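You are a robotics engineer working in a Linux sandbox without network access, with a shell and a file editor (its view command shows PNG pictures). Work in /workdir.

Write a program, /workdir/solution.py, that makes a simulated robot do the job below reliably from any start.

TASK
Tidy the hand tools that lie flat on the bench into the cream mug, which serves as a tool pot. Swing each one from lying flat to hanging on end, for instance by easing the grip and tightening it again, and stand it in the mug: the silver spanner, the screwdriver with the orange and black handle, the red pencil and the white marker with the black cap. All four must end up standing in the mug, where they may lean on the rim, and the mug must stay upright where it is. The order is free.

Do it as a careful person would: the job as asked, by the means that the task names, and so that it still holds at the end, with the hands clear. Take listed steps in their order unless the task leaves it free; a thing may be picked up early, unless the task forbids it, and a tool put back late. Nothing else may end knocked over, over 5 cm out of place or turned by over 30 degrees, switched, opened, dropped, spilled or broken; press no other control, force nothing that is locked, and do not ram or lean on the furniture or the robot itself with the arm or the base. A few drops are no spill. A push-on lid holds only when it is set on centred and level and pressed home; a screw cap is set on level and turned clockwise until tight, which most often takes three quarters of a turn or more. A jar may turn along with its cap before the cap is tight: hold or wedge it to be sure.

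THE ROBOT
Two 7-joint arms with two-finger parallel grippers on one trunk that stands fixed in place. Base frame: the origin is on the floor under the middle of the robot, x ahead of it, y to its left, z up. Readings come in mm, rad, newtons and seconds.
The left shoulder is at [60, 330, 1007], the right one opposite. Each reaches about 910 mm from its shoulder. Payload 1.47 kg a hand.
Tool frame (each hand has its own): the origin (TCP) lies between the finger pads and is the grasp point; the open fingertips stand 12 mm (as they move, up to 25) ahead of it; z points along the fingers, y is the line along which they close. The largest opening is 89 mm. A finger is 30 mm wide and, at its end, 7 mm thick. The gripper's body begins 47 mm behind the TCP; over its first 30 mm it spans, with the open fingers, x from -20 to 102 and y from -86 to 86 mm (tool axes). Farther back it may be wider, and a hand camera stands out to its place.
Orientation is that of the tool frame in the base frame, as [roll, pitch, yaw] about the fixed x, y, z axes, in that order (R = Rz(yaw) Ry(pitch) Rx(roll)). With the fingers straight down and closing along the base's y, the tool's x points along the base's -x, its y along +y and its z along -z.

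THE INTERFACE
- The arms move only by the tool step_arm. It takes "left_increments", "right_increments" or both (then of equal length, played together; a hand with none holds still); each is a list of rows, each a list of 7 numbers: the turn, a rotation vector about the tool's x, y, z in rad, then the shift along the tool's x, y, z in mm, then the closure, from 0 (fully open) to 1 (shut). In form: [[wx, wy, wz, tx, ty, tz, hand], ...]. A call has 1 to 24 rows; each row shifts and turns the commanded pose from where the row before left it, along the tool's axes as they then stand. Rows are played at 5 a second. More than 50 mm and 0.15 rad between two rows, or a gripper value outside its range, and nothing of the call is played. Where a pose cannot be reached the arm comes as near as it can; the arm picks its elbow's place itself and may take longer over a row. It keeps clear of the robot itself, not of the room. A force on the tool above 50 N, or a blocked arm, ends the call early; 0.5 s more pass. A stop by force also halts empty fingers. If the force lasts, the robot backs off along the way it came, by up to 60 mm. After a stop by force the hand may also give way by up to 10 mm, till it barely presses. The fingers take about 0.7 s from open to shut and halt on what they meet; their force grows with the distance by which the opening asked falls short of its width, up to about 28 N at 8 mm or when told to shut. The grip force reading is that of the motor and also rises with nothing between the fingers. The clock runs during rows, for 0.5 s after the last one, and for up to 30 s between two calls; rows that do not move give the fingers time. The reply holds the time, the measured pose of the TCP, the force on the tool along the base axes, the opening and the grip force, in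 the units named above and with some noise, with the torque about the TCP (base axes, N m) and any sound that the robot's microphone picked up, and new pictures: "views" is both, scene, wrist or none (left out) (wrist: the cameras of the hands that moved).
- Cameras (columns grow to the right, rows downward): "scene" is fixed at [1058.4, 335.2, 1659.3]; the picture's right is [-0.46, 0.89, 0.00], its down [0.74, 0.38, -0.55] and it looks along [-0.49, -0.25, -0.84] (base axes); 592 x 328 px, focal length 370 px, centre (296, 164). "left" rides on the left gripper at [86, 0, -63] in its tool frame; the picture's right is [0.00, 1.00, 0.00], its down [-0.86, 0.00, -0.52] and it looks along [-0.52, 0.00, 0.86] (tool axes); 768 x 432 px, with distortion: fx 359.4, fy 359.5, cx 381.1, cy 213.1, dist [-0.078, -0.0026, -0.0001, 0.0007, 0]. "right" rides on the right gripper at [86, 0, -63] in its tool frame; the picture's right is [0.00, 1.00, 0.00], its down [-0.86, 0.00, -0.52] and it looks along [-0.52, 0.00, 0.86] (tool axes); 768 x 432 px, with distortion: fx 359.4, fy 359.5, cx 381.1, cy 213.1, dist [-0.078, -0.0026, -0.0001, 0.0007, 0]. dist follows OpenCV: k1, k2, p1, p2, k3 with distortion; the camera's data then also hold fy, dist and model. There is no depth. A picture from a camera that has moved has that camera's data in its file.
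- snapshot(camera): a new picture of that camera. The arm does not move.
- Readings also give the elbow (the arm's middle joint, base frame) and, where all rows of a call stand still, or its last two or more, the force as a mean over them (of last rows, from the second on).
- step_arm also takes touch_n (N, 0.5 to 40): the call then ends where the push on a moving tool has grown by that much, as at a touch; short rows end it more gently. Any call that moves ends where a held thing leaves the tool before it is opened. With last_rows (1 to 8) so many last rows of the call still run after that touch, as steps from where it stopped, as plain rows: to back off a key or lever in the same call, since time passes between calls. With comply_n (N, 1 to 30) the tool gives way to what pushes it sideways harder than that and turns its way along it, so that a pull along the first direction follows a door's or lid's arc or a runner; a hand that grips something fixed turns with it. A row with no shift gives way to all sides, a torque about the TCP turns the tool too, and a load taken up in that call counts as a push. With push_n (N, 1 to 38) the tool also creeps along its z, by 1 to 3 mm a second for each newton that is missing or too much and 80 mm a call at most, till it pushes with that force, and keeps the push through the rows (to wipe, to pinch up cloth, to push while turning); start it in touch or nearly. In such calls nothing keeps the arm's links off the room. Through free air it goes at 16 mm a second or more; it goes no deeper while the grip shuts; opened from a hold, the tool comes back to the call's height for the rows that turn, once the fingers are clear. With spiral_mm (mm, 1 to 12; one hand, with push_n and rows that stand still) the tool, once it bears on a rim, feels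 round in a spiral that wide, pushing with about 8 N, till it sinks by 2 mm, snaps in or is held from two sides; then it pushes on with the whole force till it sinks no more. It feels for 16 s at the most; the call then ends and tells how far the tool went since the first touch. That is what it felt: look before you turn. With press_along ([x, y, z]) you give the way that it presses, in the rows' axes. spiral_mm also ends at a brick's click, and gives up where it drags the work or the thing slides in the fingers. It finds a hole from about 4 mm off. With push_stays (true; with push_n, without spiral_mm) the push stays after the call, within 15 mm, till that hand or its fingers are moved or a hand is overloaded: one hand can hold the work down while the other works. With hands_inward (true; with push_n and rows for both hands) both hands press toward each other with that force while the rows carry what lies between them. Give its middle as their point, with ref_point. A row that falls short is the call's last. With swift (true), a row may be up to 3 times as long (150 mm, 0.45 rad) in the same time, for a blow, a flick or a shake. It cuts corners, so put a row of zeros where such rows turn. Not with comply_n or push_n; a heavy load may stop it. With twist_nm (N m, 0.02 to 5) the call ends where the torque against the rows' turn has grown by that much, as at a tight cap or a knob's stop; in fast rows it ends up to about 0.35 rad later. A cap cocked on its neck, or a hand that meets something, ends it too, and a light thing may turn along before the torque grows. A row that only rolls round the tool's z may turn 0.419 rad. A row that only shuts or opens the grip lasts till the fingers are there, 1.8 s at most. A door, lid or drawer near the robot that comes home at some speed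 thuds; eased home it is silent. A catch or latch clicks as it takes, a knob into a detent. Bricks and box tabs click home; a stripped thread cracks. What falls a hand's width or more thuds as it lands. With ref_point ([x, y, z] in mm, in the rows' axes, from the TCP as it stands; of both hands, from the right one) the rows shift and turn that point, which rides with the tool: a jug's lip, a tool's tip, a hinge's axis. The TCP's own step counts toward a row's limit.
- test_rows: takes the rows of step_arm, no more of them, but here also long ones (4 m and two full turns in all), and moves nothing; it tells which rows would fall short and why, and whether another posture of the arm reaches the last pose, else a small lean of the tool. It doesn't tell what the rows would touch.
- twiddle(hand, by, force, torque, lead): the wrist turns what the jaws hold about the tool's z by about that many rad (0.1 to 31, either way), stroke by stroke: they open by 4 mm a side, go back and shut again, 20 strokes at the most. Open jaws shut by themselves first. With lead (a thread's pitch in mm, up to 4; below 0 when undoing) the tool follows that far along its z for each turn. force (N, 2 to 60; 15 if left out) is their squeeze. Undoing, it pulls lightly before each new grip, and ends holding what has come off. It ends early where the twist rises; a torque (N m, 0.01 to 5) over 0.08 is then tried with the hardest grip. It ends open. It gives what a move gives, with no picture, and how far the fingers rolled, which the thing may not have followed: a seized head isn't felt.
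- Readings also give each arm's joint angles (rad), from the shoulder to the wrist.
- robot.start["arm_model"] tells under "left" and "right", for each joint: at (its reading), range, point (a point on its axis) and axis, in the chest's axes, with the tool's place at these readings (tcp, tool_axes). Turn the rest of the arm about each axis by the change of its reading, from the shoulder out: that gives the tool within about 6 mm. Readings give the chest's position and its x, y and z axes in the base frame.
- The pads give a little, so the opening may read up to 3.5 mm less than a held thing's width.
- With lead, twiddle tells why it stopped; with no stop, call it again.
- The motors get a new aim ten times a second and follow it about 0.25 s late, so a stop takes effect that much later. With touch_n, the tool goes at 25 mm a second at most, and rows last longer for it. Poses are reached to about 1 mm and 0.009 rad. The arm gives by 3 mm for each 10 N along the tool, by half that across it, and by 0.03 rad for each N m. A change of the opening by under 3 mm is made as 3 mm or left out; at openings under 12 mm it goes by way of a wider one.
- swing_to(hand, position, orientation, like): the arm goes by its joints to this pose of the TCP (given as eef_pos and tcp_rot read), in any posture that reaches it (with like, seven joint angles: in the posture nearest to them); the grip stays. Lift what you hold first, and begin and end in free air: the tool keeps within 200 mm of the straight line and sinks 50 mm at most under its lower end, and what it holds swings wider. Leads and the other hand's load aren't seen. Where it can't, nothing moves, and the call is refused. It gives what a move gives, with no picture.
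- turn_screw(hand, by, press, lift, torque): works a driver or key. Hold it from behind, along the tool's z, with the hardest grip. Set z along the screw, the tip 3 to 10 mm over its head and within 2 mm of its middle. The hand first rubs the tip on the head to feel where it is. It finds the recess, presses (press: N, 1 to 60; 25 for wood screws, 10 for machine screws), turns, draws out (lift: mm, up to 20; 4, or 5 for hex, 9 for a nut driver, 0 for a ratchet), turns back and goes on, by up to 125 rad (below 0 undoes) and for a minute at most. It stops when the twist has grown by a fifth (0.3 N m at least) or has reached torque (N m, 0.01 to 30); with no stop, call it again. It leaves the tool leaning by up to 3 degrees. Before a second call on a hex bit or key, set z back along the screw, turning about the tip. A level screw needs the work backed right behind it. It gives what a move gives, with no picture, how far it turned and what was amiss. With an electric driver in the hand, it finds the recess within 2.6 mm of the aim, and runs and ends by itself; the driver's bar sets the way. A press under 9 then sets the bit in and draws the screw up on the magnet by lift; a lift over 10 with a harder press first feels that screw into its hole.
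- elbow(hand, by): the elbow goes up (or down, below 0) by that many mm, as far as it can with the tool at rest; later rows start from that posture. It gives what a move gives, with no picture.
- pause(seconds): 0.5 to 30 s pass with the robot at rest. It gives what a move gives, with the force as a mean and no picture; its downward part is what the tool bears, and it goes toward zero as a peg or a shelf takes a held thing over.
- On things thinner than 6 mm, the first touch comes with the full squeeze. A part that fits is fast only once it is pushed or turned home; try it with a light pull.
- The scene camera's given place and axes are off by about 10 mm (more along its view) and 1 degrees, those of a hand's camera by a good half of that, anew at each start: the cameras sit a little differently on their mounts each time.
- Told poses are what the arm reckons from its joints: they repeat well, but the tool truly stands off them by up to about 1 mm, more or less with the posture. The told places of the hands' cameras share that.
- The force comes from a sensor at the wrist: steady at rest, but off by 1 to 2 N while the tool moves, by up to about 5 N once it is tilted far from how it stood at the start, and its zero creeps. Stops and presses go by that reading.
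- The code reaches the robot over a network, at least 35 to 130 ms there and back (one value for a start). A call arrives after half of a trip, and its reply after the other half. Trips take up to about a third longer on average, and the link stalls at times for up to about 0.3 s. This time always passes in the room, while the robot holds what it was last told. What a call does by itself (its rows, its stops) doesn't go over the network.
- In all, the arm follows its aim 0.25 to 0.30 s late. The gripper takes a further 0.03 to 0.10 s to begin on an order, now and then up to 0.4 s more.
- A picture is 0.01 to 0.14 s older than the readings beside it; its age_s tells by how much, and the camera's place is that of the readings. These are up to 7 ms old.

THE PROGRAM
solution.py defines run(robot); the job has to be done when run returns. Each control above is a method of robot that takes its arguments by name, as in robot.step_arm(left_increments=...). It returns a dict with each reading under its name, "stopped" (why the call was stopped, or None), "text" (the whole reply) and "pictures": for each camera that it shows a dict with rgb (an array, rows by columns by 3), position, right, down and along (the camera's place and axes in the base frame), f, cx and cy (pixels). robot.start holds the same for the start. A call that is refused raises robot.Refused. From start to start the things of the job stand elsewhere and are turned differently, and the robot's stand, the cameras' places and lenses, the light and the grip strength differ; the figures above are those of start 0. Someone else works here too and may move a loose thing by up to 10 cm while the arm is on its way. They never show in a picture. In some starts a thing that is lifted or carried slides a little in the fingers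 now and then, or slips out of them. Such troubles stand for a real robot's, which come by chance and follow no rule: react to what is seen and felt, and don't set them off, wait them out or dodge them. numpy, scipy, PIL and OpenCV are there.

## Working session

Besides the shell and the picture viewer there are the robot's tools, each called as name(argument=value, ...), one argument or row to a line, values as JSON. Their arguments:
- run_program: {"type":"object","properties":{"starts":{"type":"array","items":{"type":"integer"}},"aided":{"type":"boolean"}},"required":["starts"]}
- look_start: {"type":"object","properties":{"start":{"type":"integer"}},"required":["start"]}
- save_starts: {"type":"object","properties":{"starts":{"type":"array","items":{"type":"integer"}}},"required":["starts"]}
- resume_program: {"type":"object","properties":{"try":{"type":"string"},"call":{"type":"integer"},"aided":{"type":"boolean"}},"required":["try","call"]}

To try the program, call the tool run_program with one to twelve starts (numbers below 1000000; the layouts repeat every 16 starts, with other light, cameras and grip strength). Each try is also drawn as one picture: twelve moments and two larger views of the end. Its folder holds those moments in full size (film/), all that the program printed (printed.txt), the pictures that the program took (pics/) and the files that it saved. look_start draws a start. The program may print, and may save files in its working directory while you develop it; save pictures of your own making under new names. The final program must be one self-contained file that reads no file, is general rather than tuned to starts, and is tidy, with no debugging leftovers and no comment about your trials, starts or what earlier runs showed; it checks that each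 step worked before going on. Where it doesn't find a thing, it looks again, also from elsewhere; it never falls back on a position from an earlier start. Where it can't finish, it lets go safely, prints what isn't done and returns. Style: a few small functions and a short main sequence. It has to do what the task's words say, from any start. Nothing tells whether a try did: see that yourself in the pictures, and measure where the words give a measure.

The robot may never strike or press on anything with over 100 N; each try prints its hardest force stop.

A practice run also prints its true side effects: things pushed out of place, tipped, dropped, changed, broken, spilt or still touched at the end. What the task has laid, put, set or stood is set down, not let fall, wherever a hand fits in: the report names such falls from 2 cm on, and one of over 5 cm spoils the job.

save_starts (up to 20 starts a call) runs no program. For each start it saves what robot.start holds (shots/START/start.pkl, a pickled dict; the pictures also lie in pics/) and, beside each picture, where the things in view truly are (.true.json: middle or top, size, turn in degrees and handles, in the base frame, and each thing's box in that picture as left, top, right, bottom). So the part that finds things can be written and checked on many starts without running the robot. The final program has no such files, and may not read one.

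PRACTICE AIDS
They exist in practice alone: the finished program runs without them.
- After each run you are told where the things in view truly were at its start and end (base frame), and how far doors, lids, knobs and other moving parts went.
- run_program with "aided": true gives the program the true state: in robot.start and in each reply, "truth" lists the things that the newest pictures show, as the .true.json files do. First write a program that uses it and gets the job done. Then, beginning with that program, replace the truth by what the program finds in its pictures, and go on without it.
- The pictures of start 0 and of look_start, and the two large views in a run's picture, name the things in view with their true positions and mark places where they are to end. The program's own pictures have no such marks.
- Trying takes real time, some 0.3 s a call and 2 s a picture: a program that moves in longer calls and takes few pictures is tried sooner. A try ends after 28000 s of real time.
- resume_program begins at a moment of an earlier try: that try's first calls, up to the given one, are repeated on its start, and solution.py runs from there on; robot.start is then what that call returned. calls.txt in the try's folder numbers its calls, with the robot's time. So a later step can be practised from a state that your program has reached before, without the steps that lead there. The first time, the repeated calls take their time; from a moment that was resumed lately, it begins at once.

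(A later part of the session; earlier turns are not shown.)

```bash
cd /workdir; wc -l dev/core.py; sed -n 1,330p dev/core.py
```

```text
1005 dev/core.py
"""Stands the marker, the screwdriver, the pencil and the spanner in the mug.

Each tool is pinched near one end, swung from lying flat to hanging by pitching the wrist, and lowered into
a free part of the mug until its foot touches the bottom. The idle hand's camera watches the hanging tool
and the mug. Lengths are in mm and angles in rad, in the base frame.
"""
from dataclasses import dataclass, field, replace
from itertools import combinations, product

import cv2
import numpy as np
from scipy.optimize import least_squares
from scipy.spatial.transform import Rotation

UP = np.array([0., 0., 1.])
RANDOM = np.random.default_rng(0)

BENCH = 750.                 # nominal height of the bench top; every descent is guarded by touch
TRAVEL = BENCH + 260         # from here up a hand clears all that stands in the mug
MUG_HEIGHT, MUG_FLOOR, MUG_INSIDE, MUG_OUTSIDE = 95, 7, 35, 39
FINGERTIP = 25               # how far the nearly shut fingers stand ahead of the TCP
CAMERA, SIGHT = np.array([86., 0., -63.]), np.array([-.517, 0., .856])
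VANTAGES = (0, 0), (-90, -70), (40, 90)      # how far each further survey is shifted, ahead and outward
PARKED = [-.06, -.86, -.03, 2.52, .19, 1.02, -.45]      # joint angles, the same for both arms
WATCHING = [.75, -.15, .14, 2.5, -2.17, .79, 2.5]

# Boxes in (brightness, red over green, green over blue): logarithms, relative to the wood of the bench.
PAINTS = {name: np.float32(box) for name, box in {
    'steel': [(-1.0, -.40, -.70), (.9, -.13, -.17)],
    'chrome': [(-1.0, -.40, -.70), (.9, -.09, -.10)],
    'mirror': [(-1.3, -.40, -.70), (.9, .08, .15)],
    'white': [(-.45, -.40, -.70), (.9, -.14, -.22)],
    'cream': [(-.15, -.30, -.45), (.5, -.14, -.15)],
    'black': [(-3., -.35, -.55), (-.7, .03, .03)],
    'orange': [(-.9, .14, -.10), (.1, .42, .30)],
    'red': [(-1.6, .30, -.55), (.2, 1.4, .40)],
    'pink': [(-.8, .05, -.50), (.3, .40, -.15)]}.items()}


class Setback(Exception):
    """A step did not work out."""


# ---------------------------------------------------------------- geometry

def norm(v):
    return np.linalg.norm(v, axis=-1)


def unit(v):
    return v / norm(v)[..., None]


def wrap(angle):
    return (angle + np.pi) % (2 * np.pi) - np.pi


def heading(angle):
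    return np.stack([np.cos(angle), np.sin(angle), np.zeros_like(angle)], -1)


def bearing(v):
    return np.arctan2(v[..., 1], v[..., 0])


def at_height(points, z):
    return np.concatenate([points[..., :2], np.full_like(points[..., :1], z, float)], -1)


def fractions(steps):
    """The ends of even steps from 0 to 1, more than `steps` of them."""
    return np.linspace(0, 1, int(steps) + 2)[1:]


def turn_between(axes, to_axes):
    return Rotation.from_matrix(axes.T @ to_axes).as_rotvec()


def attitude(yaw, tilt):
    """Axes of a hand whose camera side faces `yaw`; the fingers point down at tilt 0 and level at pi / 2."""
    x = heading(yaw) * np.cos(tilt) + UP * np.sin(tilt)
    z = heading(yaw) * np.sin(tilt) - UP * np.cos(tilt)
    return np.column_stack([x, np.cross(z, x), z])


def climb(score, seeds, step, finest):
    """Random search from the best seeds. The steps, and the slack of the probes, shrink as it goes."""
    for shrink in np.geomspace(1, .08, 9):
        slack = finest + step[0] * shrink / 2
        values = np.concatenate([score(seeds[i:i + 2000], slack) for i in range(0, len(seeds), 2000)])
        best = seeds[np.argsort(-values)[:int(20 + 130 * shrink ** 2)]]
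        seeds = np.repeat(best, 12, 0) + RANDOM.normal(size=(12 * len(best), len(step))) * step * shrink
        seeds[::12] = best
    return best[0], values.max()


# ---------------------------------------------------------------- pictures

def likeness(colour, box):
    """1 inside a paint's box, fading to 0 around it."""
    inside = np.minimum(colour - box[..., 0, :], box[..., 1, :] - colour) / np.float32([.25, .08, .1])
    return np.clip(1 + inside.min(-1), 0, 1)


def contrast(a, b):
    return np.tanh(norm((a - b) * np.float32([1.5, 3, 3])))


def agreement(probes, unseen=.25):
    """Mean of the probes of several views, for each pose. Probes out of sight are nan and weigh `unseen`."""
    values = np.concatenate(probes, 1)
    return np.nansum(values, 1) / np.where(np.isnan(values), unseen, 1).sum(1)


class View:
    """A hand camera's picture. `fix` is the shift and turn by which the camera sits off its told place."""

    def __init__(self, picture, fix):
        self.picture = picture
        self.lens = np.array([[picture['f'], 0, picture['cx']], [0, picture['fy'], picture['cy']], [0, 0, 1]])
        self.bend = np.array(picture['dist'], float)
        self.mount(fix)
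        rgb = cv2.GaussianBlur(picture['rgb'].astype('float32'), (0, 0), .6)
        warmth = rgb[..., 0] - rgb[..., 2]
        wood = np.median(rgb[warmth >= np.percentile(warmth, 75)], 0)
        r, g, b = cv2.split(np.log((rgb / wood + .06) / 1.06).astype('float32'))
        self.colour = np.dstack([(r + g + b) / 3, r - g, g - b])
        self.colour[280:, :265] = self.colour[280:, 497:] = np.nan      # the hand's own fingers

    def mount(self, fix):
        told = np.column_stack([self.picture[axis] for axis in ('right', 'down', 'along')])
        self.eye = self.picture['position'] + told @ fix[:3]
        self.axes = told @ Rotation.from_rotvec(fix[3:]).as_matrix()

    def project(self, points):
        x, y, z = np.moveaxis((points - self.eye) @ self.axes, -1, 0)
        x, y = x / np.maximum(z, 1), y / np.maximum(z, 1)
        k1, k2, p1, p2, k3 = self.bend
        r2 = np.minimum(x * x + y * y, 3)
        gain = 1 + r2 * (k1 + r2 * (k2 + r2 * k3)) + 2 * (p1 * y + p2 * x)
        bent = np.stack([x * gain + p2 * r2, y * gain + p1 * r2], -1)
        return (bent * self.lens.diagonal()[:2] + self.lens[:2, 2]).astype('float32')

    def rays(self, pixels):
        flat = cv2.undistortPoints(np.array(pixels, float).reshape(-1, 1, 2), self.lens, self.bend)[:, 0]
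        return unit(at_height(flat, 1) @ self.axes.T)

    def at(self, points):
        """The colours seen at a table of points."""
        return cv2.remap(self.colour, self.project(points), None, cv2.INTER_LINEAR, borderValue=(np.nan,) * 3)

    def blank(self, balls):
        """Takes these balls (x, y, z, radius) out of the picture."""
        for pixel, ball in zip(self.project(balls[:, :3]), balls):
            size = (ball[3] + 5) * self.lens[0, 0] / norm(ball[:3] - self.eye)
            cv2.circle(self.colour, (int(pixel[0]), int(pixel[1])), int(size), (np.nan,) * 3, -1)

    def streaks(self, paints, z, count):
        """Random points on long patches of these paints and the patches' headings, taken to lie at height z."""
        paint = np.nan_to_num(np.max([likeness(self.colour, PAINTS[name]) for name in paints], 0))
        gy, gx = np.gradient(cv2.GaussianBlur(paint, (0, 0), 1.5))
        cos, sin = (cv2.GaussianBlur(m, (0, 0), 7).ravel() for m in (gx * gx - gy * gy, 2 * gx * gy))
        weight = (paint.ravel() * np.hypot(cos, sin)).astype(float) + 1e-12
        picks = RANDOM.choice(paint.size, count, p=weight / weight.sum())
        pixels = np.column_stack([picks % paint.shape[1], picks // paint.shape[1]])
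        along = heading(np.arctan2(sin[picks], cos[picks]) / 2 + np.pi / 2)[:, :2]
        rays = self.rays(np.vstack([pixels, pixels + 3 * along]))
        points = self.eye + rays * (z - self.eye[2]) / np.minimum(rays[:, 2:], -.05)
        return points[:count], bearing(points[count:] - points[:count])


def common_points(first, second, patch=12, reach=48):
    """Pixels in two views that show the same spots, matched on maps of the bench top."""
    grid = at_height(np.dstack(np.meshgrid(np.arange(250, 1100), np.arange(-600, 700))), BENCH)
    maps = [view.at(grid)[..., 0] for view in (first, second)]
    shared = cv2.erode(np.isfinite(maps[0] + maps[1]).astype('uint8'), np.ones((2 * patch + 3,) * 2, 'uint8'))
    shared[:reach] = shared[-reach - 1:] = shared[:, :reach] = shared[:, -reach - 1:] = 0
    one, two = (cv2.GaussianBlur(np.nan_to_num(m), (0, 0), 1) for m in maps)
    corners = cv2.goodFeaturesToTrack(one, 120, .01, 10, mask=shared, blockSize=9)
    pairs = []
    for u, v in [] if corners is None else corners[:, 0].astype(int):
        match = cv2.matchTemplate(two[v - reach:v + reach + 1, u - reach:u + reach + 1],
                                  one[v - patch:v + patch + 1, u - patch:u + patch + 1], cv2.TM_CCOEFF_NORMED)
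        _, best, _, (i, j) = cv2.minMaxLoc(match)
        if best > .85 and 0 < min(i, j) and max(i, j) < len(match) - 1:
            around = match[j, i - 1:i + 2], match[j - 1:j + 2, i]
            fine = [(a - c) / (2 * (a - 2 * b + c) - 1e-9) for a, b, c in around]
            shift = at_height(np.array([i, j]) + fine + patch - reach, 0)
            pairs.append([first.project(grid[v, u]), second.project(grid[v, u] + shift)])
    return np.array(pairs)


def calibrate(views):
    """The fix of one camera under which its rays to the same spots meet, close above the bench."""
    matches = [(a, b, common_points(a, b)) for a, b in combinations(views, 2)]
    spread = np.array([6, 6, 15, .012, .012, .012])

    def misfit(x):
        for view in views:
            view.mount(x[:6] * spread)
        errors = [x * .7]
        for a, b, pixels in (match for match in matches if len(match[2])):
            ray, other, base = a.rays(pixels[:, 0]), b.rays(pixels[:, 1]), b.eye - a.eye
            across = np.cross(ray, other)
            height = a.eye[2] + ray[:, 2] * (np.cross(base, other) * across).sum(1) / norm(across) ** 2
            errors += [unit(across) @ base / .5, (height - BENCH - 7 - 14 * x[6]) * norm(across) / 12]
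        return np.concatenate(errors)

    x = np.zeros(7)
    for tolerance in (6, 1):
        x = least_squares(misfit, x, loss='cauchy', f_scale=tolerance).x
    misfit(x)
    return x[:6] * spread


# ---------------------------------------------------------------- the things

class Outline:
    """A rod of stretches (end, radius, paint), turned into pairs of probes across its sides and paint borders."""

    def __init__(self, thickness, *parts, borders=()):
        self.thickness, self.parts, self.length = thickness, parts, parts[-1][0]
        self.paints = sorted({part[2] for part in parts} - {None})
        probes = [(place, way, thickness / 2, False, paint) for place, way, paint in borders]
        chain = [(0, 0, 'air'), *parts, (0, 0, 'air')]
        for (start, _, before), (end, radius, paint), (_, _, after) in zip(chain, chain[1:], chain[2:]):
            if paint:
                count = max(1, round((end - start) / 12))
                probes += [(start + (end - start) * (i + .5) / count, 0, radius, False, paint) for i in range(count)]
                probes += [(place, way, min(radius, thickness / 2), other == 'air', paint)
                           for place, way, other in ((start, -1, before), (end, 1, after)) if other != paint]
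        self.place, self.way, self.radius, self.is_end = np.repeat([p[:4] for p in probes], 2, 0).T[..., None]
        self.box = np.repeat([PAINTS[p[4]] for p in probes], 2, 0)
        self.side = np.resize([-1, 1], self.place.shape)

    def radius_at(self, place):
        ends, radii, _ = zip(*self.parts)
        return np.array(radii)[np.searchsorted(ends[:-1], place)]

    def probes(self, eye, start, axis, slack):
        """For each pose (start, axis): the points just inside and just outside the edges, as the eye sees them."""
        axis = axis[:, None]
        side = unit(np.cross(axis, eye - start[:, None]))
        middle = start[:, None] + axis * self.place
        slant = (unit(eye - middle) * axis).sum(-1, keepdims=True)
        bulge = np.where(self.is_end * self.way * slant > 0, -.6, .8) * self.radius * abs(self.way)
        middle = middle + np.cross(side, axis) * bulge
        along = axis * self.way * slack / np.sqrt(1.02 - slant ** 2)
        inner, outer = (np.where(self.way, .3 * self.radius, np.maximum(self.radius + d, 0)) for d in (-slack, slack))
        return middle - along + side * self.side * inner, middle + along + side * self.side * outer

    def painted(self, view, start, axis, slack):
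        """How well each pair of probes finds its paint inside and something else outside."""
        inner, outer = map(view.at, self.probes(view.eye, start, axis, slack))
        inside = likeness(inner, self.box)
        edge = inside * (contrast(inner, outer) + np.maximum(inside - likeness(outer, self.box), 0)) / 2
        return np.minimum(edge[:, ::2], edge[:, 1::2])

    def appeared(self, before, view, start, axis, slack):
        """How well each pair of probes finds a change since `before` inside and none outside."""
        inner, outer = (contrast(before.at(p), view.at(p)) for p in self.probes(view.eye, start, axis, slack))
        edge = np.maximum(inner - outer, 0)
        return np.minimum(edge[:, ::2], edge[:, 1::2])


@dataclass(frozen=True)
class Grip:
    reach: float             # from the tool's foot to the fingers
    flipped: bool = False    # the outline's far end is the foot
    pivot: float = 0.        # turn of the tool against the hand's x, about the closing line
    depth: float = 0.        # from the TCP to the tool's axis
    cost: float = 0.
    makeshift: bool = False  # good only for moving the tool clear of things

    def pose(self, place, axes):
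        """Foot and axis of the tool, for this pose of the hand."""
        (x, _, z), cos, sin = axes.T, np.cos(self.pivot), np.sin(self.pivot)
        up = cos * x + sin * z
        return place + self.depth * (cos * z - sin * x) - self.reach * up, up

    def agrees(self, other, across, along):
        """Whether both grips put the foot at about the same place, and the tool at about the same slant."""
        (foot, up), (other_foot, other_up) = (grip.pose(0, np.eye(3)) for grip in (self, other))
        return (max(norm(np.cross(other_foot - foot, up)), 35 * norm(other_up - up)) < across
                and abs((other_foot - foot) @ up) < along)


@dataclass(frozen=True, eq=False)
class Tool:
    name: str
    outline: Outline
    grips: tuple
    slot: tuple              # where its foot had best stand, from the mug's middle
    lean: tuple              # how far it is then leant over at the height of the rim
    sure: float = .25        # the match from which it counts as seen in the mug
    upright: Outline = None  # its looks on end, where bare steel mirrors the bench
    butt: Outline = None     # a flat-ended handle, on which it may stay standing after a fall

    def ends(self, foot, up, flipped):
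        """Start and axis of the outline, from foot and axis of the tool; also the other way round."""
        return (foot + up * self.outline.length, -up) if flipped else (foot, up)

    def held(self, grip, place, axes):
        """Start and axis of the outline in a hand that has this pose."""
        return self.ends(*grip.pose(place, axes), grip.flipped)

    def makeshift_grips(self):
        return tuple(Grip((.5 + off) * self.outline.length, flipped, pivot,
                          cost=110 + 50 * abs(pivot) + 200 * off ** 2, makeshift=True)
                     for off, flipped, pivot in product((0, -.2, .2, -.38, .38), (False, True), (0, -.45, .45)))

    def width_at(self, grip):
        place = self.outline.length - grip.reach if grip.flipped else grip.reach
        return 2 * self.outline.radius_at([place - 10, place + 10]).max()

    def balls(self, start, axis):
        places = np.linspace(3, self.outline.length - 3, 24)
        return np.column_stack([start + axis * places[:, None], self.outline.radius_at(places)])


TOOLS = (
    Tool('marker', Outline(18, (42, 9.3, 'black'), (50, 8.5, 'white'), (58.5, 8.5, 'black'), (136.5, 8.5, 'white')),
         (Grip(123), Grip(123, True, cost=12)), slot=(21, 8), lean=(0, 0)),
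    Tool('screwdriver', Outline(31, (16, 13, None), (60, 15.7, 'black'), (81, 13.8, 'black'), (107, 12.3, 'orange'),
                                (192, 3, 'chrome'), (205.5, 2.8, None)),
         (Grip(129, pivot=-.2), Grip(145, pivot=-.2, cost=20)), slot=(-2, -13), lean=(-1, -4), sure=.22,
         upright=Outline(31, (18, 14, 'orange'), (60, 16.5, 'black'), (81, 14, 'black'), (107, 12, 'orange'),
                         (192, 3, 'mirror'), (205.5, 2.8, 'black')),
         butt=Outline(31, (18, 14, None), (60, 16.5, 'black'), (81, 14, 'black'), (107, 12, 'orange'))),
    Tool('pencil', Outline(8, (15, 2, None), (153, 3.7, 'red'), (166, 3.7, 'steel'), (175, 3.5, 'pink')),
```

```bash
cd /workdir; sed -n 330,680p dev/core.py
```

```text
    Tool('pencil', Outline(8, (15, 2, None), (153, 3.7, 'red'), (166, 3.7, 'steel'), (175, 3.5, 'pink')),
         (Grip(147), Grip(147, True), Grip(125, cost=15), Grip(125, True, cost=15)), slot=(-22, 6), lean=(-7, -11)),
    Tool('spanner', Outline(8, (4, 12, None), (7, 13, 'steel'), (10, 14, 'steel'), (14, 14.5, 'steel'),
                            (18, 14, 'steel'), (22, 12.5, 'steel'), (45, 7.5, 'steel'), (160, 6, 'steel'),
                            (165, 9.8, 'steel'), (170, 10.2, 'steel'), (176, 7, 'steel'),
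                            borders=[(16, -1, 'steel'), (158.5, 1, 'steel'), (172.5, -1, 'steel')]),
         (Grip(126), Grip(112, True, cost=30)), slot=(-4, 20), lean=(-2, 8), sure=.29,
         upright=Outline(8, (8, 5, 'mirror'), (20, 6, 'mirror'), (154, 3.7, 'mirror'), (162, 7, 'steel'),
                         (169, 7.5, 'steel'), (176, 7, 'steel'))))
MUG_HANDLE = Outline(12, (28, 6.5, 'cream'))


def find_lying(tool, views):
    """Start and axis of a tool that lies on the bench, and how well it matches."""
    outline, z = tool.outline, BENCH + tool.outline.thickness / 2

    def pose(x):
        return at_height(x, z) - heading(x[..., 2]) * outline.length / 2, heading(x[..., 2])

    def score(x, slack):
        return agreement([outline.painted(view, *pose(x), slack) for view in views], 1 / len(views))

    points, angles = map(np.concatenate, zip(*(v.streaks(outline.paints, z, 6000 // len(views)) for v in views)))
    angles += np.pi * RANDOM.integers(2, size=len(angles))
    middles = points + heading(angles) * RANDOM.uniform(-.4, .4, (len(angles), 1)) * outline.length
    rough, _ = climb(score, np.column_stack([middles[:, :2], angles]), np.array([7, 7, .07]), 1.6)
    either_way = [rough + heading(rough[2]) * shift + UP * turn for shift in range(-120, 121, 2) for turn in (0, np.pi)]
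    best, match = climb(score, np.array(either_way), np.array([2.5, 2.5, .02]), 1.6)
    return pose(best), match


def find_propped(tool, views, mug):
    """Start and axis of a tool that stands on its butt, upright or leant on the mug, and how well it matches."""
    def pose(x):
        return mug + at_height(x, 0), unit(at_height(x[..., 2:], MUG_HEIGHT))

    def score(x, slack):
        return agreement([tool.butt.painted(view, *pose(x), slack) for view in views], 1 / len(views))

    feet = RANDOM.uniform((-200, -450), (100, 450), (16000, 2))
    gaps = norm(feet) - MUG_OUTSIDE - tool.butt.thickness / 2
    upright = np.hstack([feet, 0 * feet])[gaps > 0]
    leant = np.hstack([feet, -unit(feet) * gaps[:, None]])[(gaps > 0) & (gaps < 120)]
    best, match = climb(score, np.vstack([upright, leant]), np.array([6, 6, 4, 4]), 4.5)
    return pose(best), match


def find_mug(views):
    """The middle of the mug's base, by its rim, and how well that matches."""
    z, ring = BENCH + MUG_HEIGHT, heading(np.arange(28) * 2 * np.pi / 28)
    radius = (MUG_INSIDE + MUG_OUTSIDE) / 2

    def score(x, slack):
        probes = []
        for view in views:
            inner, rim, outer = (view.at(at_height(x, z)[:, None] + ring * (radius + d)) for d in (-slack, 0, slack))
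            probes.append(likeness(rim, PAINTS['cream']) * (contrast(rim, inner) + contrast(rim, outer)) / 2)
        return agreement(probes)

    points, angles = map(np.concatenate, zip(*(v.streaks(['cream'], z, 4000 // len(views)) for v in views)))
    middles = points + heading(angles + np.pi / 2) * RANDOM.choice([-radius, radius], (len(angles), 1))
    best, match = climb(score, middles[:, :2], np.array([6, 6]), 3)
    return at_height(best, BENCH), match


def find_handle(views, mug):
    """The direction in which the mug's handle points."""
    ways = heading(np.arange(90) * 2 * np.pi / 90)
    starts = mug + ways * (MUG_OUTSIDE + 4) + UP * 78
    return ways[np.argmax(agreement([MUG_HANDLE.painted(view, starts, ways, 4) for view in views]))]


def find_held(tool, grip, arm, before, view):
    """The grip as it now is, for the tool may have slid or turned in the fingers, and how well it matches."""
    outline = tool.upright or tool.outline

    def score(x, slack):
        reach, pivot, depth = x.T[..., None]
        pose = tool.held(Grip(reach, grip.flipped, pivot, depth), arm.place, arm.axes)
        looks = agreement([outline.appeared(before, view, *pose, slack), outline.painted(view, *pose, slack)])
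        return looks - .0015 * np.maximum(grip.reach - x[:, 0], 0)      # things seldom slide upward

    seeds = RANDOM.uniform([60, -1.7, 0], [outline.length + 15, .7, 30], (16000, 3))
    (reach, pivot, depth), match = climb(score, seeds, np.array([5, .04, 2]), 3)
    return Grip(reach, grip.flipped, pivot, depth), match


def find_standing(tool, flipped, views, mug):
    """Start and axis of a tool that stands in the mug, and how well it matches."""
    outline, rim = tool.upright or tool.outline, BENCH + MUG_HEIGHT

    def pose(x):
        foot = mug + at_height(x[..., :2], MUG_FLOOR)
        return tool.ends(foot, unit(mug + at_height(x[..., 2:], MUG_HEIGHT) - foot), flipped)

    def score(x, slack):
        start, axis = pose(x)
        points, probes = start[:, None] + axis[:, None] * outline.place[::2], []
        for view in views:
            crossing = points + (view.eye - points) * (rim - points[..., 2:]) / (view.eye[2] - points[..., 2:])
            beyond, sunk = norm((crossing - mug)[..., :2]) - MUG_INSIDE, rim - points[..., 2]
            hidden = (beyond > -3) & ((beyond < 6) | (sunk > 0)) | (sunk > 35)
            probes.append(np.where(hidden, np.nan, outline.painted(view, start, axis, slack)))
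        return agreement(probes) * (norm(x.reshape(-1, 2, 2)).max(1) < MUG_INSIDE + 5 - outline.thickness / 2)

    seeds = RANDOM.uniform(-MUG_INSIDE, MUG_INSIDE, (12000, 2, 2))
    best, match = climb(score, seeds[norm(seeds).max(1) < MUG_INSIDE].reshape(-1, 4), np.array([5, 5, 3, 3]), 3.5)
    return pose(best), match


@dataclass
class World:
    """What is known of the bench."""
    mug: np.ndarray = field(default_factory=lambda: np.zeros(3))
    handle: np.ndarray = None
    lying: dict = field(default_factory=dict)       # tool: (start, axis) on the bench, mostly flat
    standing: dict = field(default_factory=dict)    # tool: (start, axis), as last known in the mug
    flipped: dict = field(default_factory=dict)     # tool: which way up it was last swung
    done: set = field(default_factory=set)          # tools that have been seen standing in the mug
    failed: list = field(default_factory=list)      # (tool, hand, grip) of the grasps that came to nothing

    def misses(self, tool):
        return tool not in self.lying and tool not in self.done

    def others(self, tool):
        return {other: pose for other, pose in self.lying.items() if other is not tool}

    def room(self, balls, tools):
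        """The least distance of each set of balls from these tools."""
        room = np.full(balls.shape[:-2], 99.)
        for ball in (ball for tool, pose in tools.items() for ball in tool.balls(*pose)):
            room = np.minimum(room, (norm(balls[..., :3] - ball[:3]) - balls[..., 3]).min(-1) - ball[3])
        return room

    def room_by_mug(self, balls):
        """The least distance of each set of balls from the mug, its handle and what stands in it."""
        offset = balls[..., :3] - self.mug
        body = np.maximum(norm(offset[..., :2]) - MUG_OUTSIDE, offset[..., 2] - MUG_HEIGHT)
        handle = np.maximum(norm((offset - self.handle * 60)[..., :2]) - 17, offset[..., 2] - MUG_HEIGHT + 8)
        return np.minimum((np.minimum(body, handle) - balls[..., 3]).min(-1), self.room(balls, self.standing))


# ---------------------------------------------------------------- the arms

def hand_balls(place, axes, opening):
    """Balls that fill a hand: fingers, knuckles, body, wrist and camera."""
    gap = opening / 2
    half = np.array([(10, gap + 4, 19, 5), (0, gap + 4, 19, 5), (-10, gap + 4, 19, 5), (7, gap + 7, 3, 9),
                     (-7, gap + 7, 3, 9), (0, gap + 15, -20, 16), (0, 45, -45, 21), (0, 25, -78, 34), (0, 18, -130, 42),
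                     (0, 0, -200, 55), (92, 8, -80, 24), (55, 0, -90, 22), (-40, 10, -100, 22)])
    balls = np.vstack([half, half * (1, -1, 1, 1)])
    return np.column_stack([place + balls[:, :3] @ axes.T, balls[:, 3]])


def shifted(balls, shifts):
    return balls + np.pad(shifts, [(0, 0)] * (shifts.ndim - 1) + [(0, 1)])[..., None, :]


def viewpoint(target, yaw, tilt, distance):
    """The stance in which the hand's camera looks at the target from this distance."""
    return target - attitude(yaw, tilt) @ (SIGHT * distance + CAMERA), yaw, tilt


class Arm:
    def __init__(self, robot, name):
        self.robot, self.name, self.side = robot, name, 1 if name == 'left' else -1
        self.shoulder = np.add(robot.start['chest position'], robot.start['arm_model'][name]['point'][0])
        self.closure, self.held_width, self.fix = 0., None, None
        self.read(robot.start)

    def read(self, reply):
        self.place = np.array(reply[f'{self.name}_eef_pos'])
        self.axes = Rotation.from_euler('xyz', reply[f'{self.name}_tcp_rot']).as_matrix()
        self.width, self.roll = reply[f'{self.name}_width'], reply[f'{self.name}_joint angles'][6] * self.side
        if self.held_width and abs(self.width - self.held_width) > 4:
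            raise Setback('it has slipped')
        return reply['stopped']

    def play(self, rows, **guard):
        """Plays the rows and tells why they were stopped, if they were."""
        return self.read(self.robot.step_arm(**{f'{self.name}_increments': np.array(rows).tolist()}, **guard))

    def is_at(self, place, axes):
        return norm(self.place - place) < 6 and norm(turn_between(self.axes, axes)) < .06

    def follow(self, poses, step=35., **guard):
        """Moves through the poses and tells why it stopped early, if it did."""
        path = [(self.place, self.axes)]
        for to_place, to_axes in poses:
            place, axes = path[-1]
            turn = turn_between(axes, to_axes)
            path += [(place + (to_place - place) * s, axes @ Rotation.from_rotvec(turn * s).as_matrix())
                     for s in fractions(max(norm(to_place - place) / step, norm(turn) / .13))]
        rows = [[*turn_between(axes, to_axes), *(to_place - place) @ axes, self.closure]
                for (place, axes), (to_place, to_axes) in zip(path, path[1:])]
        for i in range(0, len(rows), 24):
            stopped = self.play(rows[i:i + 24], **guard) if self.is_at(*path[i]) else 'it fell short'
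            if stopped:
                return stopped

    def shift(self, by, **options):
        return self.follow([(self.place + by, self.axes)], **options)

    def stance(self):
        """Place, yaw and tilt of the hand."""
        yaw = bearing(np.cross(UP, self.axes[:, 1]))
        return self.place, yaw, np.arctan2(self.axes[:, 2] @ heading(yaw), -self.axes[2, 2])

    def route(self, stances):
        """Poses through these stances, turning the way round that the wrist's roll allows."""
        place, yaw, tilt = self.stance()
        roll, poses = self.roll + wrap(yaw - bearing(place - self.shoulder) - self.roll), []
        yaw = roll + bearing(place - self.shoulder)
        for to_place, to_yaw, to_tilt in stances:
            outward = bearing(to_place - self.shoulder)
            to_yaw = outward + wrap(to_yaw - outward)
            for s in fractions(max(norm(to_place - place) / 34, np.hypot(to_yaw - yaw, to_tilt - tilt) / .125)):
                point, *angles = place + (to_place - place) * s, yaw + (to_yaw - yaw) * s, tilt + (to_tilt - tilt) * s
                poses.append((point if s == 1 else self.above((point, *angles), point[2])[0], attitude(*angles)))
            place, yaw, tilt = to_place, to_yaw, to_tilt
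        return poses

    def go(self, *stances):
        """Goes through the stances and tells whether it got there."""
        poses = self.route(stances)
        self.follow(poses)
        return self.is_at(*poses[-1])

    def swing_to(self, stance, posture):
        """Goes by the joints, so as to arrive in about this posture; where that is refused, in a straight line."""
        turn = Rotation.from_matrix(attitude(*stance[1:])).as_euler('xyz').tolist()
        try:
            self.read(self.robot.swing_to(hand=self.name, position=stance[0].tolist(), orientation=turn, like=posture))
        except self.robot.Refused:
            self.go(stance)

    def overreach(self, place, yaw, tilt):
        """How far a stance lies beyond the arm's reach."""
        wrist = place - attitude(yaw, tilt)[:, 2] * 247 - self.shoulder
        return norm(wrist[:2]) - 76 - np.sqrt(max(628 ** 2 - wrist[2] ** 2, 0))

    def above(self, stance, z):
        """The stance at height z that is nearest above this one and in reach."""
        place, yaw, tilt = at_height(stance[0], z), *stance[1:]
        return place - heading(bearing(place - self.shoulder)) * max(0, self.overreach(place, yaw, tilt)), yaw, tilt

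    def set_opening(self, width):
        self.closure, self.held_width = float(np.clip(1 - width / 89, 0, 1)), None
        self.play([[0.] * 6 + [self.closure]])

    def park(self):
        """Backs off, rises and waits in front of its shoulder with open fingers."""
        _, yaw, tilt = self.stance()
        if self.place[2] < TRAVEL + 10:
            back = self.place - self.axes[:, 2] * 50, yaw, tilt
            self.go(back, self.above(back, TRAVEL + 60))
        self.swing_to((at_height(self.shoulder + (340, 0, 0), TRAVEL + 90), -.3 * self.side, .5), PARKED)
        self.set_opening(89)

    def look(self):
        picture = self.robot.snapshot(camera=self.name)['pictures'][self.name]
        return View(picture, np.zeros(6) if self.fix is None else self.fix)

    def look_at(self, *aim):
        self.go(viewpoint(*aim))
        return self.look()

    def toward(self, mug):
        """The yaw at which the level hand comes at the mug with its elbow high: from its own side."""
        return bearing(mug - self.shoulder) - .8 * self.side


# ---------------------------------------------------------------- looking around

def survey(arm, offset):
    """Views of the arm's half of the bench from four sides. The first survey also calibrates the camera."""
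    middle = np.array([600 + offset[0], 50 + (210 + offset[1]) * arm.side, BENCH])
    views = [arm.look_at(middle + (ahead, -inward * arm.side, 0), yaw * arm.side, tilt, distance)
             for ahead, inward, yaw, tilt, distance in
             ((20, 0, 1.4, .26, 370), (40, 0, 0, .7, 420), (-40, 0, -1.4, .54, 355), (-20, 80, -.35, .35, 355))]
    arm.park()
    if arm.fix is None:
        arm.fix = calibrate(views)
    return views


def note_lying(world, tool, *finds):
    """Notes where the tool is on the bench, if one of these finds is good enough."""
    pose, match = max(finds, key=lambda found: found[1])
    if match > .29:
        world.lying[tool] = pose
        world.standing.pop(tool, None)


def note_mug(world, views, least):
    """Finds the mug anew. Tells by how much it has moved, or None if it is not seen."""
    mug, match = find_mug(views)
    if match > least:
        moved, world.mug = mug - world.mug, mug
        world.standing = {tool: (start + moved, axis) for tool, (start, axis) in world.standing.items()}
        return norm(moved)


def note_standing(world, views, leeway=0.):
    """Notes which tools stand in the mug, and how.

    A tool that was felt to reach the bottom gets the leeway; one that was lost on the way must match all the better.
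    """
    for tool in (tool for tool in TOOLS if tool in world.flipped and tool not in world.lying):
        pose, match = find_standing(tool, world.flipped[tool], views, world.mug)
        if match > tool.sure + (-leeway if tool in world.standing else .04):
            world.standing[tool] = pose
            world.done.add(tool)
            for view in views:
                view.blank(tool.balls(*pose))
        elif match < .13:
            world.done.discard(tool)


def watch(watcher, arm, mug):
    """A side view of the mug and of the place where the other arm's tool hangs before it."""
    target = mug + (-15, 60 * arm.side, 160)
    watcher.swing_to(viewpoint(target, bearing(mug - watcher.shoulder) + .25 * watcher.side, 1.4, 320), WATCHING)
    return watcher.look()


def inspect(arm, watcher, world, swerve=0., leeway=0.):
    """Looks at the mug and at what stands in it from three sides."""
    views = [watch(watcher, arm, world.mug)]
    watcher.park()
    views += [arm.look_at(world.mug + UP * 125, arm.toward(world.mug) + swerve, tilt, 280) for tilt in (1.2, .6)]
    arm.park()
    if note_mug(world, views, .25) is None:
        raise Setback('the mug is not where it was')
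    world.handle = find_handle(views, world.mug)
    note_standing(world, views, leeway)


def search_bench(arms, world):
    """Surveys the bench, from ever other places, until the mug is found, and notes the tools on it."""
    for offset in VANTAGES:
        left, right = (survey(arm, offset) for arm in arms)
        if note_mug(world, left + right, .18) is not None:
            world.handle = find_handle(left + right, world.mug)
            for tool in TOOLS:
                note_lying(world, tool, find_lying(tool, left), find_lying(tool, right))
            return True
    return False


def search_tool(arms, world, tool):
```

```bash
cd /workdir; sed -n 680,1100p dev/core.py
```

```text
def search_tool(arms, world, tool):
    """Looks for a missing tool from ever other places. Once swung, it may also be in the mug or on its butt."""
    swung = tool in world.flipped
    for i, offset in enumerate(VANTAGES):
        if swung and world.misses(tool):
            inspect(arms[i % 2], arms[1 - i % 2], world, swerve=(.35, .35, -.35)[i], leeway=.04 * i)
        surveys = []
        for arm in (arm for arm in arms if world.misses(tool)):
            surveys.append(survey(arm, offset))
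            note_lying(world, tool, find_lying(tool, surveys[-1]))
        if swung and tool.butt and world.misses(tool):
            note_lying(world, tool, *(find_propped(tool, views, world.mug) for views in surveys))


# ---------------------------------------------------------------- planning

def cheapest(plans):
    """What follows the cost in the plan that costs least."""
    if not plans:
        raise Setback('there is no room for a hand')
    return min(plans, key=lambda plan: plan[0])[1:]


def hanging(grip, foot, yaw):
    """The stance in which the tool hangs straight down with its foot at this point."""
    return foot + UP * grip.reach - heading(yaw) * grip.depth, yaw, np.pi / 2 + grip.pivot


def beside(arm, world, distance, height, ahead=-10):
    """A point on the arm's own side of the mug."""
    return world.mug + (ahead, distance * arm.side, height)


def plan_grasp(arms, world, tool, begun=None, loyalty=0):
    """The arm, grip and stance with the most room and reach. An (arm, grip) once begun is favoured by `loyalty`."""
    plans = []
    for arm, grip in product(arms, tool.grips + tool.makeshift_grips()):
        foot, up = tool.ends(*world.lying[tool], grip.flipped)
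        yaw, axes = bearing(up), attitude(bearing(up), grip.pivot)
        depth = FINGERTIP - tool.outline.thickness / 2
        place = at_height(foot + up * grip.reach - axes[:, 2] * depth, BENCH + FINGERTIP)
        hand = shifted(hand_balls(place, axes, tool.width_at(grip) + 14), np.arange(0, 200, 25)[:, None] * UP)
        room = world.room_by_mug(hand).min()
        cost = (grip.cost + 25 * world.failed.count((tool, arm.name, grip)) - loyalty * ((arm, grip) == begun)
                + .6 * max(0, 15 - room) ** 2 + 4 * max(0, 2 - world.room(hand[0], world.others(tool)))
                + 6 * max(0, arm.overreach(place + UP * 60, yaw, grip.pivot) + 5)
                + 80 * ((place - world.mug)[1] * arm.side < 0)
                + 3 * abs(wrap(yaw - bearing(place - arm.shoulder)) + .8 * arm.side))
        if room > 0:
            plans.append((cost, arm, grip, (place, yaw, grip.pivot)))
    return cheapest(plans)


def plan_side_grasp(arms, world, tool, grip):
    """The arm and stance with the most room for taking a tool that stands on its butt."""
    (foot, up), plans = world.lying[tool], []
    for arm, swerve in product(arms, np.linspace(-1.2, 1.2, 13)):
        yaw = arm.toward(foot) + swerve
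        tilt = np.arctan2(up[2], up @ heading(yaw)) + grip.pivot
        axes = attitude(yaw, tilt)
        place = foot + up * grip.reach - axes[:, 2] * grip.depth
        hand = shifted(hand_balls(place, axes, tool.width_at(grip) + 24), np.arange(0, -90, -20)[:, None] * axes[:, 2])
        room = world.room_by_mug(hand).min()
        cost = (.3 * max(0, 20 - room) ** 2 + 4 * max(0, 2 - world.room(hand[0], world.others(tool)))
                + 200 * abs(up @ axes[:, 1]) + 20 * abs(swerve) + 80 * ((foot - world.mug)[1] * arm.side < 0))
        if room > 0 and arm.overreach(place, yaw, tilt) < 0:
            plans.append((cost, arm, (place, yaw, tilt)))
    return cheapest(plans)


def plan_carry(arm, world, tool, grip):
    """Stances that bring the level tool over free bench beside the mug: low, unless it might droop onto something."""
    place, yaw, _ = arm.stance()
    last_yaw, plans = arm.toward(world.mug) - .4 * arm.side, []
    for ahead, distance, aside, height in product((0, 25, -40), (320, 280, 360), (0, 100), (70, 140, 260)):
        spot = beside(arm, world, distance, 0, ahead) + heading(last_yaw) * (grip.reach - tool.outline.length / 2)
        way = (place, yaw), (place + (0, aside * arm.side, 0), yaw), (spot, yaw), (spot, last_yaw)
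        stances = [arm.above((*over, grip.pivot), BENCH + height) for over in way]
        stances.append(arm.above(stances[-1], BENCH + 70))
        poses = arm.route(stances)[1:]
        hands = np.array([hand_balls(*pose, arm.width) for pose in poses])
        drooping = np.array([tool.balls(*tool.held(grip, *pose)) for pose in poses])
        drooping[..., 2] = np.maximum(drooping[..., 2] - 70, BENCH + 5)
        cost = (.3 * height + .05 * aside + .1 * np.hypot(ahead, distance - 320)
                + .2 * max(0, 20 - world.room_by_mug(np.hstack([hands, drooping])).min()) ** 2
                + np.maximum(0, 15 - world.room(drooping, world.lying)).sum())
        plans.append((cost, stances))
    return cheapest(plans)[0]


def plan_swing(arm, world, grip, level):
    """Stances that swing the tool from the level stance to hanging on end, with its foot close above the bench."""
    place, yaw, tilt = level
    halfway = at_height(place, BENCH + 60 + .7 * (grip.reach + grip.depth)), yaw + .2 * arm.side, tilt + np.pi / 4
    return [halfway, hanging(grip, at_height(place, BENCH + 40), arm.toward(world.mug))]


def plan_return(arm, world, tool, grip, level):
    """Stances that swing the tool back to the level stance, however far it has slid in the fingers."""
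    return plan_swing(arm, world, replace(grip, reach=tool.outline.length), level)[::-1] + [level]


def plan_slot(arm, world, tool, grip, blocked):
    """Where to stand the foot, and the hand's yaw: the way down with the most room for tool and hand."""
    feet = at_height(np.array(list(product(range(-30, 31, 2), repeat=2))), 0)
    feet = feet[norm(feet) < MUG_INSIDE - tool.outline.thickness / 2]
    floor, plans = world.mug + UP * MUG_FLOOR, []
    for swerve in (0, -.3, .3):
        yaw = arm.toward(world.mug) + swerve
        place, _, tilt = hanging(grip, floor, yaw)
        axes = attitude(yaw, tilt)
        rod = tool.balls(*tool.ends(floor, UP, grip.flipped))
        flat = np.maximum(rod[:, 3:] - tool.outline.thickness / 2 - 1, 0)
        rod = np.vstack([rod + np.hstack([flat * way * axes[:, 1], -flat]) for way in (-1, 1)])
        hand = hand_balls(place, axes, arm.width + 8)
        down = np.arange(0, 106, 15)[:, None] * UP
        path = np.vstack([down, down[-1] - np.arange(15, 76, 20)[:, None] * heading(yaw)])
        wall = (MUG_INSIDE - norm((shifted(rod, feet)[..., :3] - floor)[..., :2]) - rod[:, 3]).min(1)
        by_rod = np.min([world.room(shifted(rod, feet + step), world.standing) for step in path], 0)
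        by_hand = np.min([world.room_by_mug(shifted(hand, feet + step)) for step in path[::2]], 0)
        cost = ((1, .6, .4) @ np.maximum(0, 6 - np.array([wall, by_rod, by_hand])) ** 2
                + 1.5 * norm(feet[:, :2] - tool.slot) + 15 * abs(swerve)
                + sum(12 * np.maximum(0, 9 - norm(feet - foot)) for foot in blocked))
        plans.append((cost.min(), feet[cost.argmin()], yaw))
    return cheapest(plans)


# ---------------------------------------------------------------- the steps

def reach_for(arms, world, tool):
    """Brings a hand over the tool, following it if it has been moved. Gives the last plan."""
    arm, grip, (place, yaw, tilt) = plan_grasp(arms, world, tool)
    for loyalty in (10, 40, 80, 120, 160):
        arm.set_opening(tool.width_at(grip) + 14)
        if not (arm.go(arm.above(arm.stance(), max(TRAVEL, arm.place[2])), arm.above((place, yaw, tilt), TRAVEL))
                and arm.go(arm.above((place, yaw, tilt), BENCH + 105))):
            world.failed.append((tool, arm.name, grip))
            raise Setback('the hand does not get over it')
        pose, match = find_lying(tool, [arm.look()])
        if match < .35:
            pose, match = find_lying(tool, [arm.look_at(at_height(place, BENCH) - heading(yaw) * 40, yaw, tilt, 370)])
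        if match < .35:
            raise Setback('it is not where it was seen')
        world.lying[tool] = pose
        plan = plan_grasp(arms, world, tool, (arm, grip), loyalty)
        if plan[0] is not arm:
            arm.park()
        elif arm.place[2] < BENCH + 120 and norm(plan[2][0] - place) < 20 and abs(wrap(plan[2][1] - yaw)) < .15:
            return plan
        arm, grip, (place, yaw, tilt) = plan
    raise Setback('it does not stay in one place')


def skim(arm, world, tool, grip):
    """Moves the tool in from the front edge, just off the bench, so that a slip does not send it to the floor."""
    place, yaw, tilt = arm.stance()
    rod = tool.balls(*tool.held(grip, place, arm.axes))
    distance = world.mug[0] - max(rod[:, 0].mean() + 30, rod[:, 0].max() - 30)
    way = np.arange(0, distance, 10)[:, None] * (1, 0, 0) + UP * 8
    moved = shifted(np.vstack([rod, hand_balls(place, arm.axes, arm.width)]), way)
    free = way[np.cumprod(np.minimum(world.room_by_mug(moved), world.room(moved, world.lying)) > 20) > 0]
    if len(free) > 2:
        arm.go(*(arm.above((point, yaw, tilt), point[2]) for point in place + free[[0, -1]]))


def pick(arms, world, tool):
    """Pinches the tool with the fingertips down on the bench. Gives the arm and its grip."""
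    arm, grip, (place, yaw, tilt) = reach_for(arms, world, tool)
    width = tool.width_at(grip)
    world.failed.append((tool, arm.name, grip))
    if not arm.go((place + UP * 45, yaw, tilt)):
        raise Setback('the hand does not get down to it')
    if not arm.follow([(place + UP * 10, attitude(yaw, tilt))], 5, touch_n=3):
        arm.follow([(place - UP * 6, attitude(yaw, tilt))], 2, touch_n=3)
    if arm.place[2] > place[2] + 3 + 15 * abs(tilt):
        raise Setback('a finger came down on something')
    arm.set_opening(0)
    grip = replace(grip, depth=FINGERTIP - tool.outline.thickness / 2)
    del world.lying[tool]
    if abs(arm.width - width) < 3.5:
        skim(arm, world, tool, grip)
    if abs(arm.width - width) >= 3.5:
        arm.set_opening(max(width, arm.width) + 14)
        raise Setback('the fingers do not hold it')
    world.failed.clear()
    arm.held_width = arm.width
    return arm, grip


def swing(arm, world, grip, level):
    """Swings the tool on end by pitching the wrist, with the elbow high."""
    arm.read(arm.robot.elbow(hand=arm.name, by=200))
    if not arm.go(*plan_swing(arm, world, grip, level)):
        raise Setback('the wrist does not swing it on end')


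def straighten(arm, watcher, world, tool, grip, before):
    """Corrects the hand until the tool is seen to hang straight down. Gives the grip as it truly is."""
    for distance in (165, 135, 180, 150):
        arm.go(hanging(grip, beside(arm, world, distance, MUG_HEIGHT + 20), arm.toward(world.mug)))
        seen, match = find_held(tool, grip, arm, before, watcher.look())
        if match > .22:
            if grip.agrees(seen, 10, 14):
                return grip
            if not MUG_HEIGHT < seen.reach < tool.outline.length + 3:
                raise Setback('it has slid too far in the fingers')
            grip = seen
    raise Setback('it is not seen to hang straight')


def lower(arm, tool, grip, foot, yaw):
    """Lowers the hanging tool by touch, leaning it over at the last. Tells whether it got to the bottom."""
    place, _, tilt = hanging(grip, foot, yaw)
    lean = Rotation.from_rotvec(np.cross(UP, (*tool.lean, 0)) / (MUG_HEIGHT - MUG_FLOOR)).as_matrix()
    leant, leant_axes = foot + lean @ (place - foot), lean @ attitude(yaw, tilt)
    if not arm.follow([(place + UP * 35, attitude(yaw, tilt)), (leant + UP * 12, leant_axes)], 5, touch_n=3):
        arm.follow([(leant - UP * 30, leant_axes)], 2, touch_n=2)
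    return (grip.pose(arm.place, arm.axes)[0] - foot)[2] < 14


def let_go(arm, world, tool, grip, yaw):
    """Eases the fingers off the standing tool and draws them away sideways."""
    world.standing[tool] = tool.held(grip, arm.place, arm.axes)
    arm.set_opening(arm.width + 12)
    arm.shift(-heading(yaw) * 40 + UP * 4, step=8)
    arm.shift(-heading(yaw) * 70 + UP * 120)
    arm.set_opening(89)


def stand(arm, watcher, world, tool, grip):
    """Stands the hanging tool in the mug, measuring both anew while the foot hangs over a free place."""
    before = watch(watcher, arm, world.mug)
    if note_mug(world, [before], .25) is None:
        raise Setback('the mug is not in sight')
    grip, blocked = straighten(arm, watcher, world, tool, grip, before), []
    for i in range(8):
        slot, yaw = plan_slot(arm, world, tool, grip, blocked)
        over = world.mug + slot + UP * (MUG_HEIGHT + 17)
        far = norm((grip.pose(arm.place, arm.axes)[0] - over)[:2]) > 70
        if not arm.go(*[hanging(grip, over - heading(yaw) * 80, yaw)] * int(far), hanging(grip, over, yaw)):
            raise Setback('the hand does not get over the mug')
        view = watcher.look()
        seen, match = find_held(tool, grip, arm, before, view)
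        if match > .22 and not grip.agrees(seen, 5, 7 + 2 * i):
            grip, blocked = seen, []
        elif (note_mug(world, [view], .25) or 0) < 5:
            if lower(arm, tool, grip, over - UP * (MUG_HEIGHT + 17 - MUG_FLOOR), yaw):
                return let_go(arm, world, tool, grip, yaw)
            arm.go(hanging(grip, over, yaw))
            blocked.append(slot)
    raise Setback('it does not go down in the mug')


def lay_down(arm, world, stances):
    """Goes through these stances and sets the tool down. It opens only there, even if the fingers seem empty."""
    arm.held_width, (place, yaw, tilt) = None, stances[-1]
    z = TRAVEL + 30 if norm((arm.place - world.mug)[:2]) < 110 else arm.place[2]
    for stance in (arm.above(arm.stance(), z), arm.above(stances[0], z), *stances):
        any(arm.go(stance) for _ in range(3))
    if arm.width > 2:
        arm.follow([(at_height(place, BENCH + FINGERTIP - 4), attitude(yaw, tilt))], 4, touch_n=8)
    arm.set_opening(55)


def lay_flat(arms, world, tool):
    """Takes a tool that stands on its butt from the side, and lays it on free bench to be swung anew."""
    grip = Grip(60, pivot=-.45, depth=10)
    arm, (place, yaw, tilt) = plan_side_grasp(arms, world, tool, grip)
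    before = place - attitude(yaw, tilt)[:, 2] * 70, yaw, tilt
    arm.set_opening(tool.width_at(grip) + 24)
    if not arm.go(arm.above(before, TRAVEL + 70), before):
        raise Setback('the hand does not get to it')
    arm.follow([(place, attitude(yaw, tilt))], 5, touch_n=3)
    arm.set_opening(0)
    del world.lying[tool]
    arm.shift(UP * 30, step=10)
    lay_down(arm, world, plan_return(arm, world, tool, grip, plan_carry(arm, world, tool, grip)[-1]))
    raise Setback('it had landed on its butt')


def transfer(arms, world, tool):
    """One attempt at taking a tool from the bench to the mug."""
    arm, grip = pick(arms, world, tool)
    watcher, way_to_spot = arms[1 - arms.index(arm)], plan_carry(arm, world, tool, grip)
    spot = way_to_spot[-1]
    try:
        if not arm.go(*way_to_spot):
            raise Setback('the hand does not get to a free spot')
        way_to_spot = [spot]
        if grip.makeshift:
            raise Setback('it is first moved to where the hand has room')
        way_to_spot, world.flipped[tool] = plan_return(arm, world, tool, grip, spot), grip.flipped
        swing(arm, world, grip, spot)
        stand(arm, watcher, world, tool, grip)
    finally:
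        if arm.held_width:
            lay_down(arm, world, way_to_spot)
    inspect(arm, watcher, world)


def tidy(arms, world, tool):
    """Tries until the tool stands in the mug, or is not to be found."""
    for _ in range(9):
        try:
            search_tool(arms, world, tool)
            if tool not in world.lying:
                return
            _, axis = world.lying[tool]
            (lay_flat if axis[2] else transfer)(arms, world, tool)
        except (Setback, arms[0].robot.Refused) as trouble:
            print(f'{tool.name}: {trouble}')
            world.lying.pop(tool, None)
            for arm in sorted(arms, key=lambda arm: arm.place[2]):
                arm.park()


def run(robot):
    arms, world = [Arm(robot, 'left'), Arm(robot, 'right')], World()
    for arm in arms:
        _, yaw, tilt = arm.stance()
        arm.go((at_height(arm.shoulder + (320, 0, 0), TRAVEL + 110), yaw + 1.2 * arm.side, tilt))
    if search_bench(arms, world):
        for tool in TOOLS * 2:
            tidy(arms, world, tool)
    undone = [tool.name for tool in TOOLS if tool not in world.done]
    print(f'Not seen standing in the mug: {", ".join(undone)}.' if undone else 'All four tools stand in the mug.')
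```

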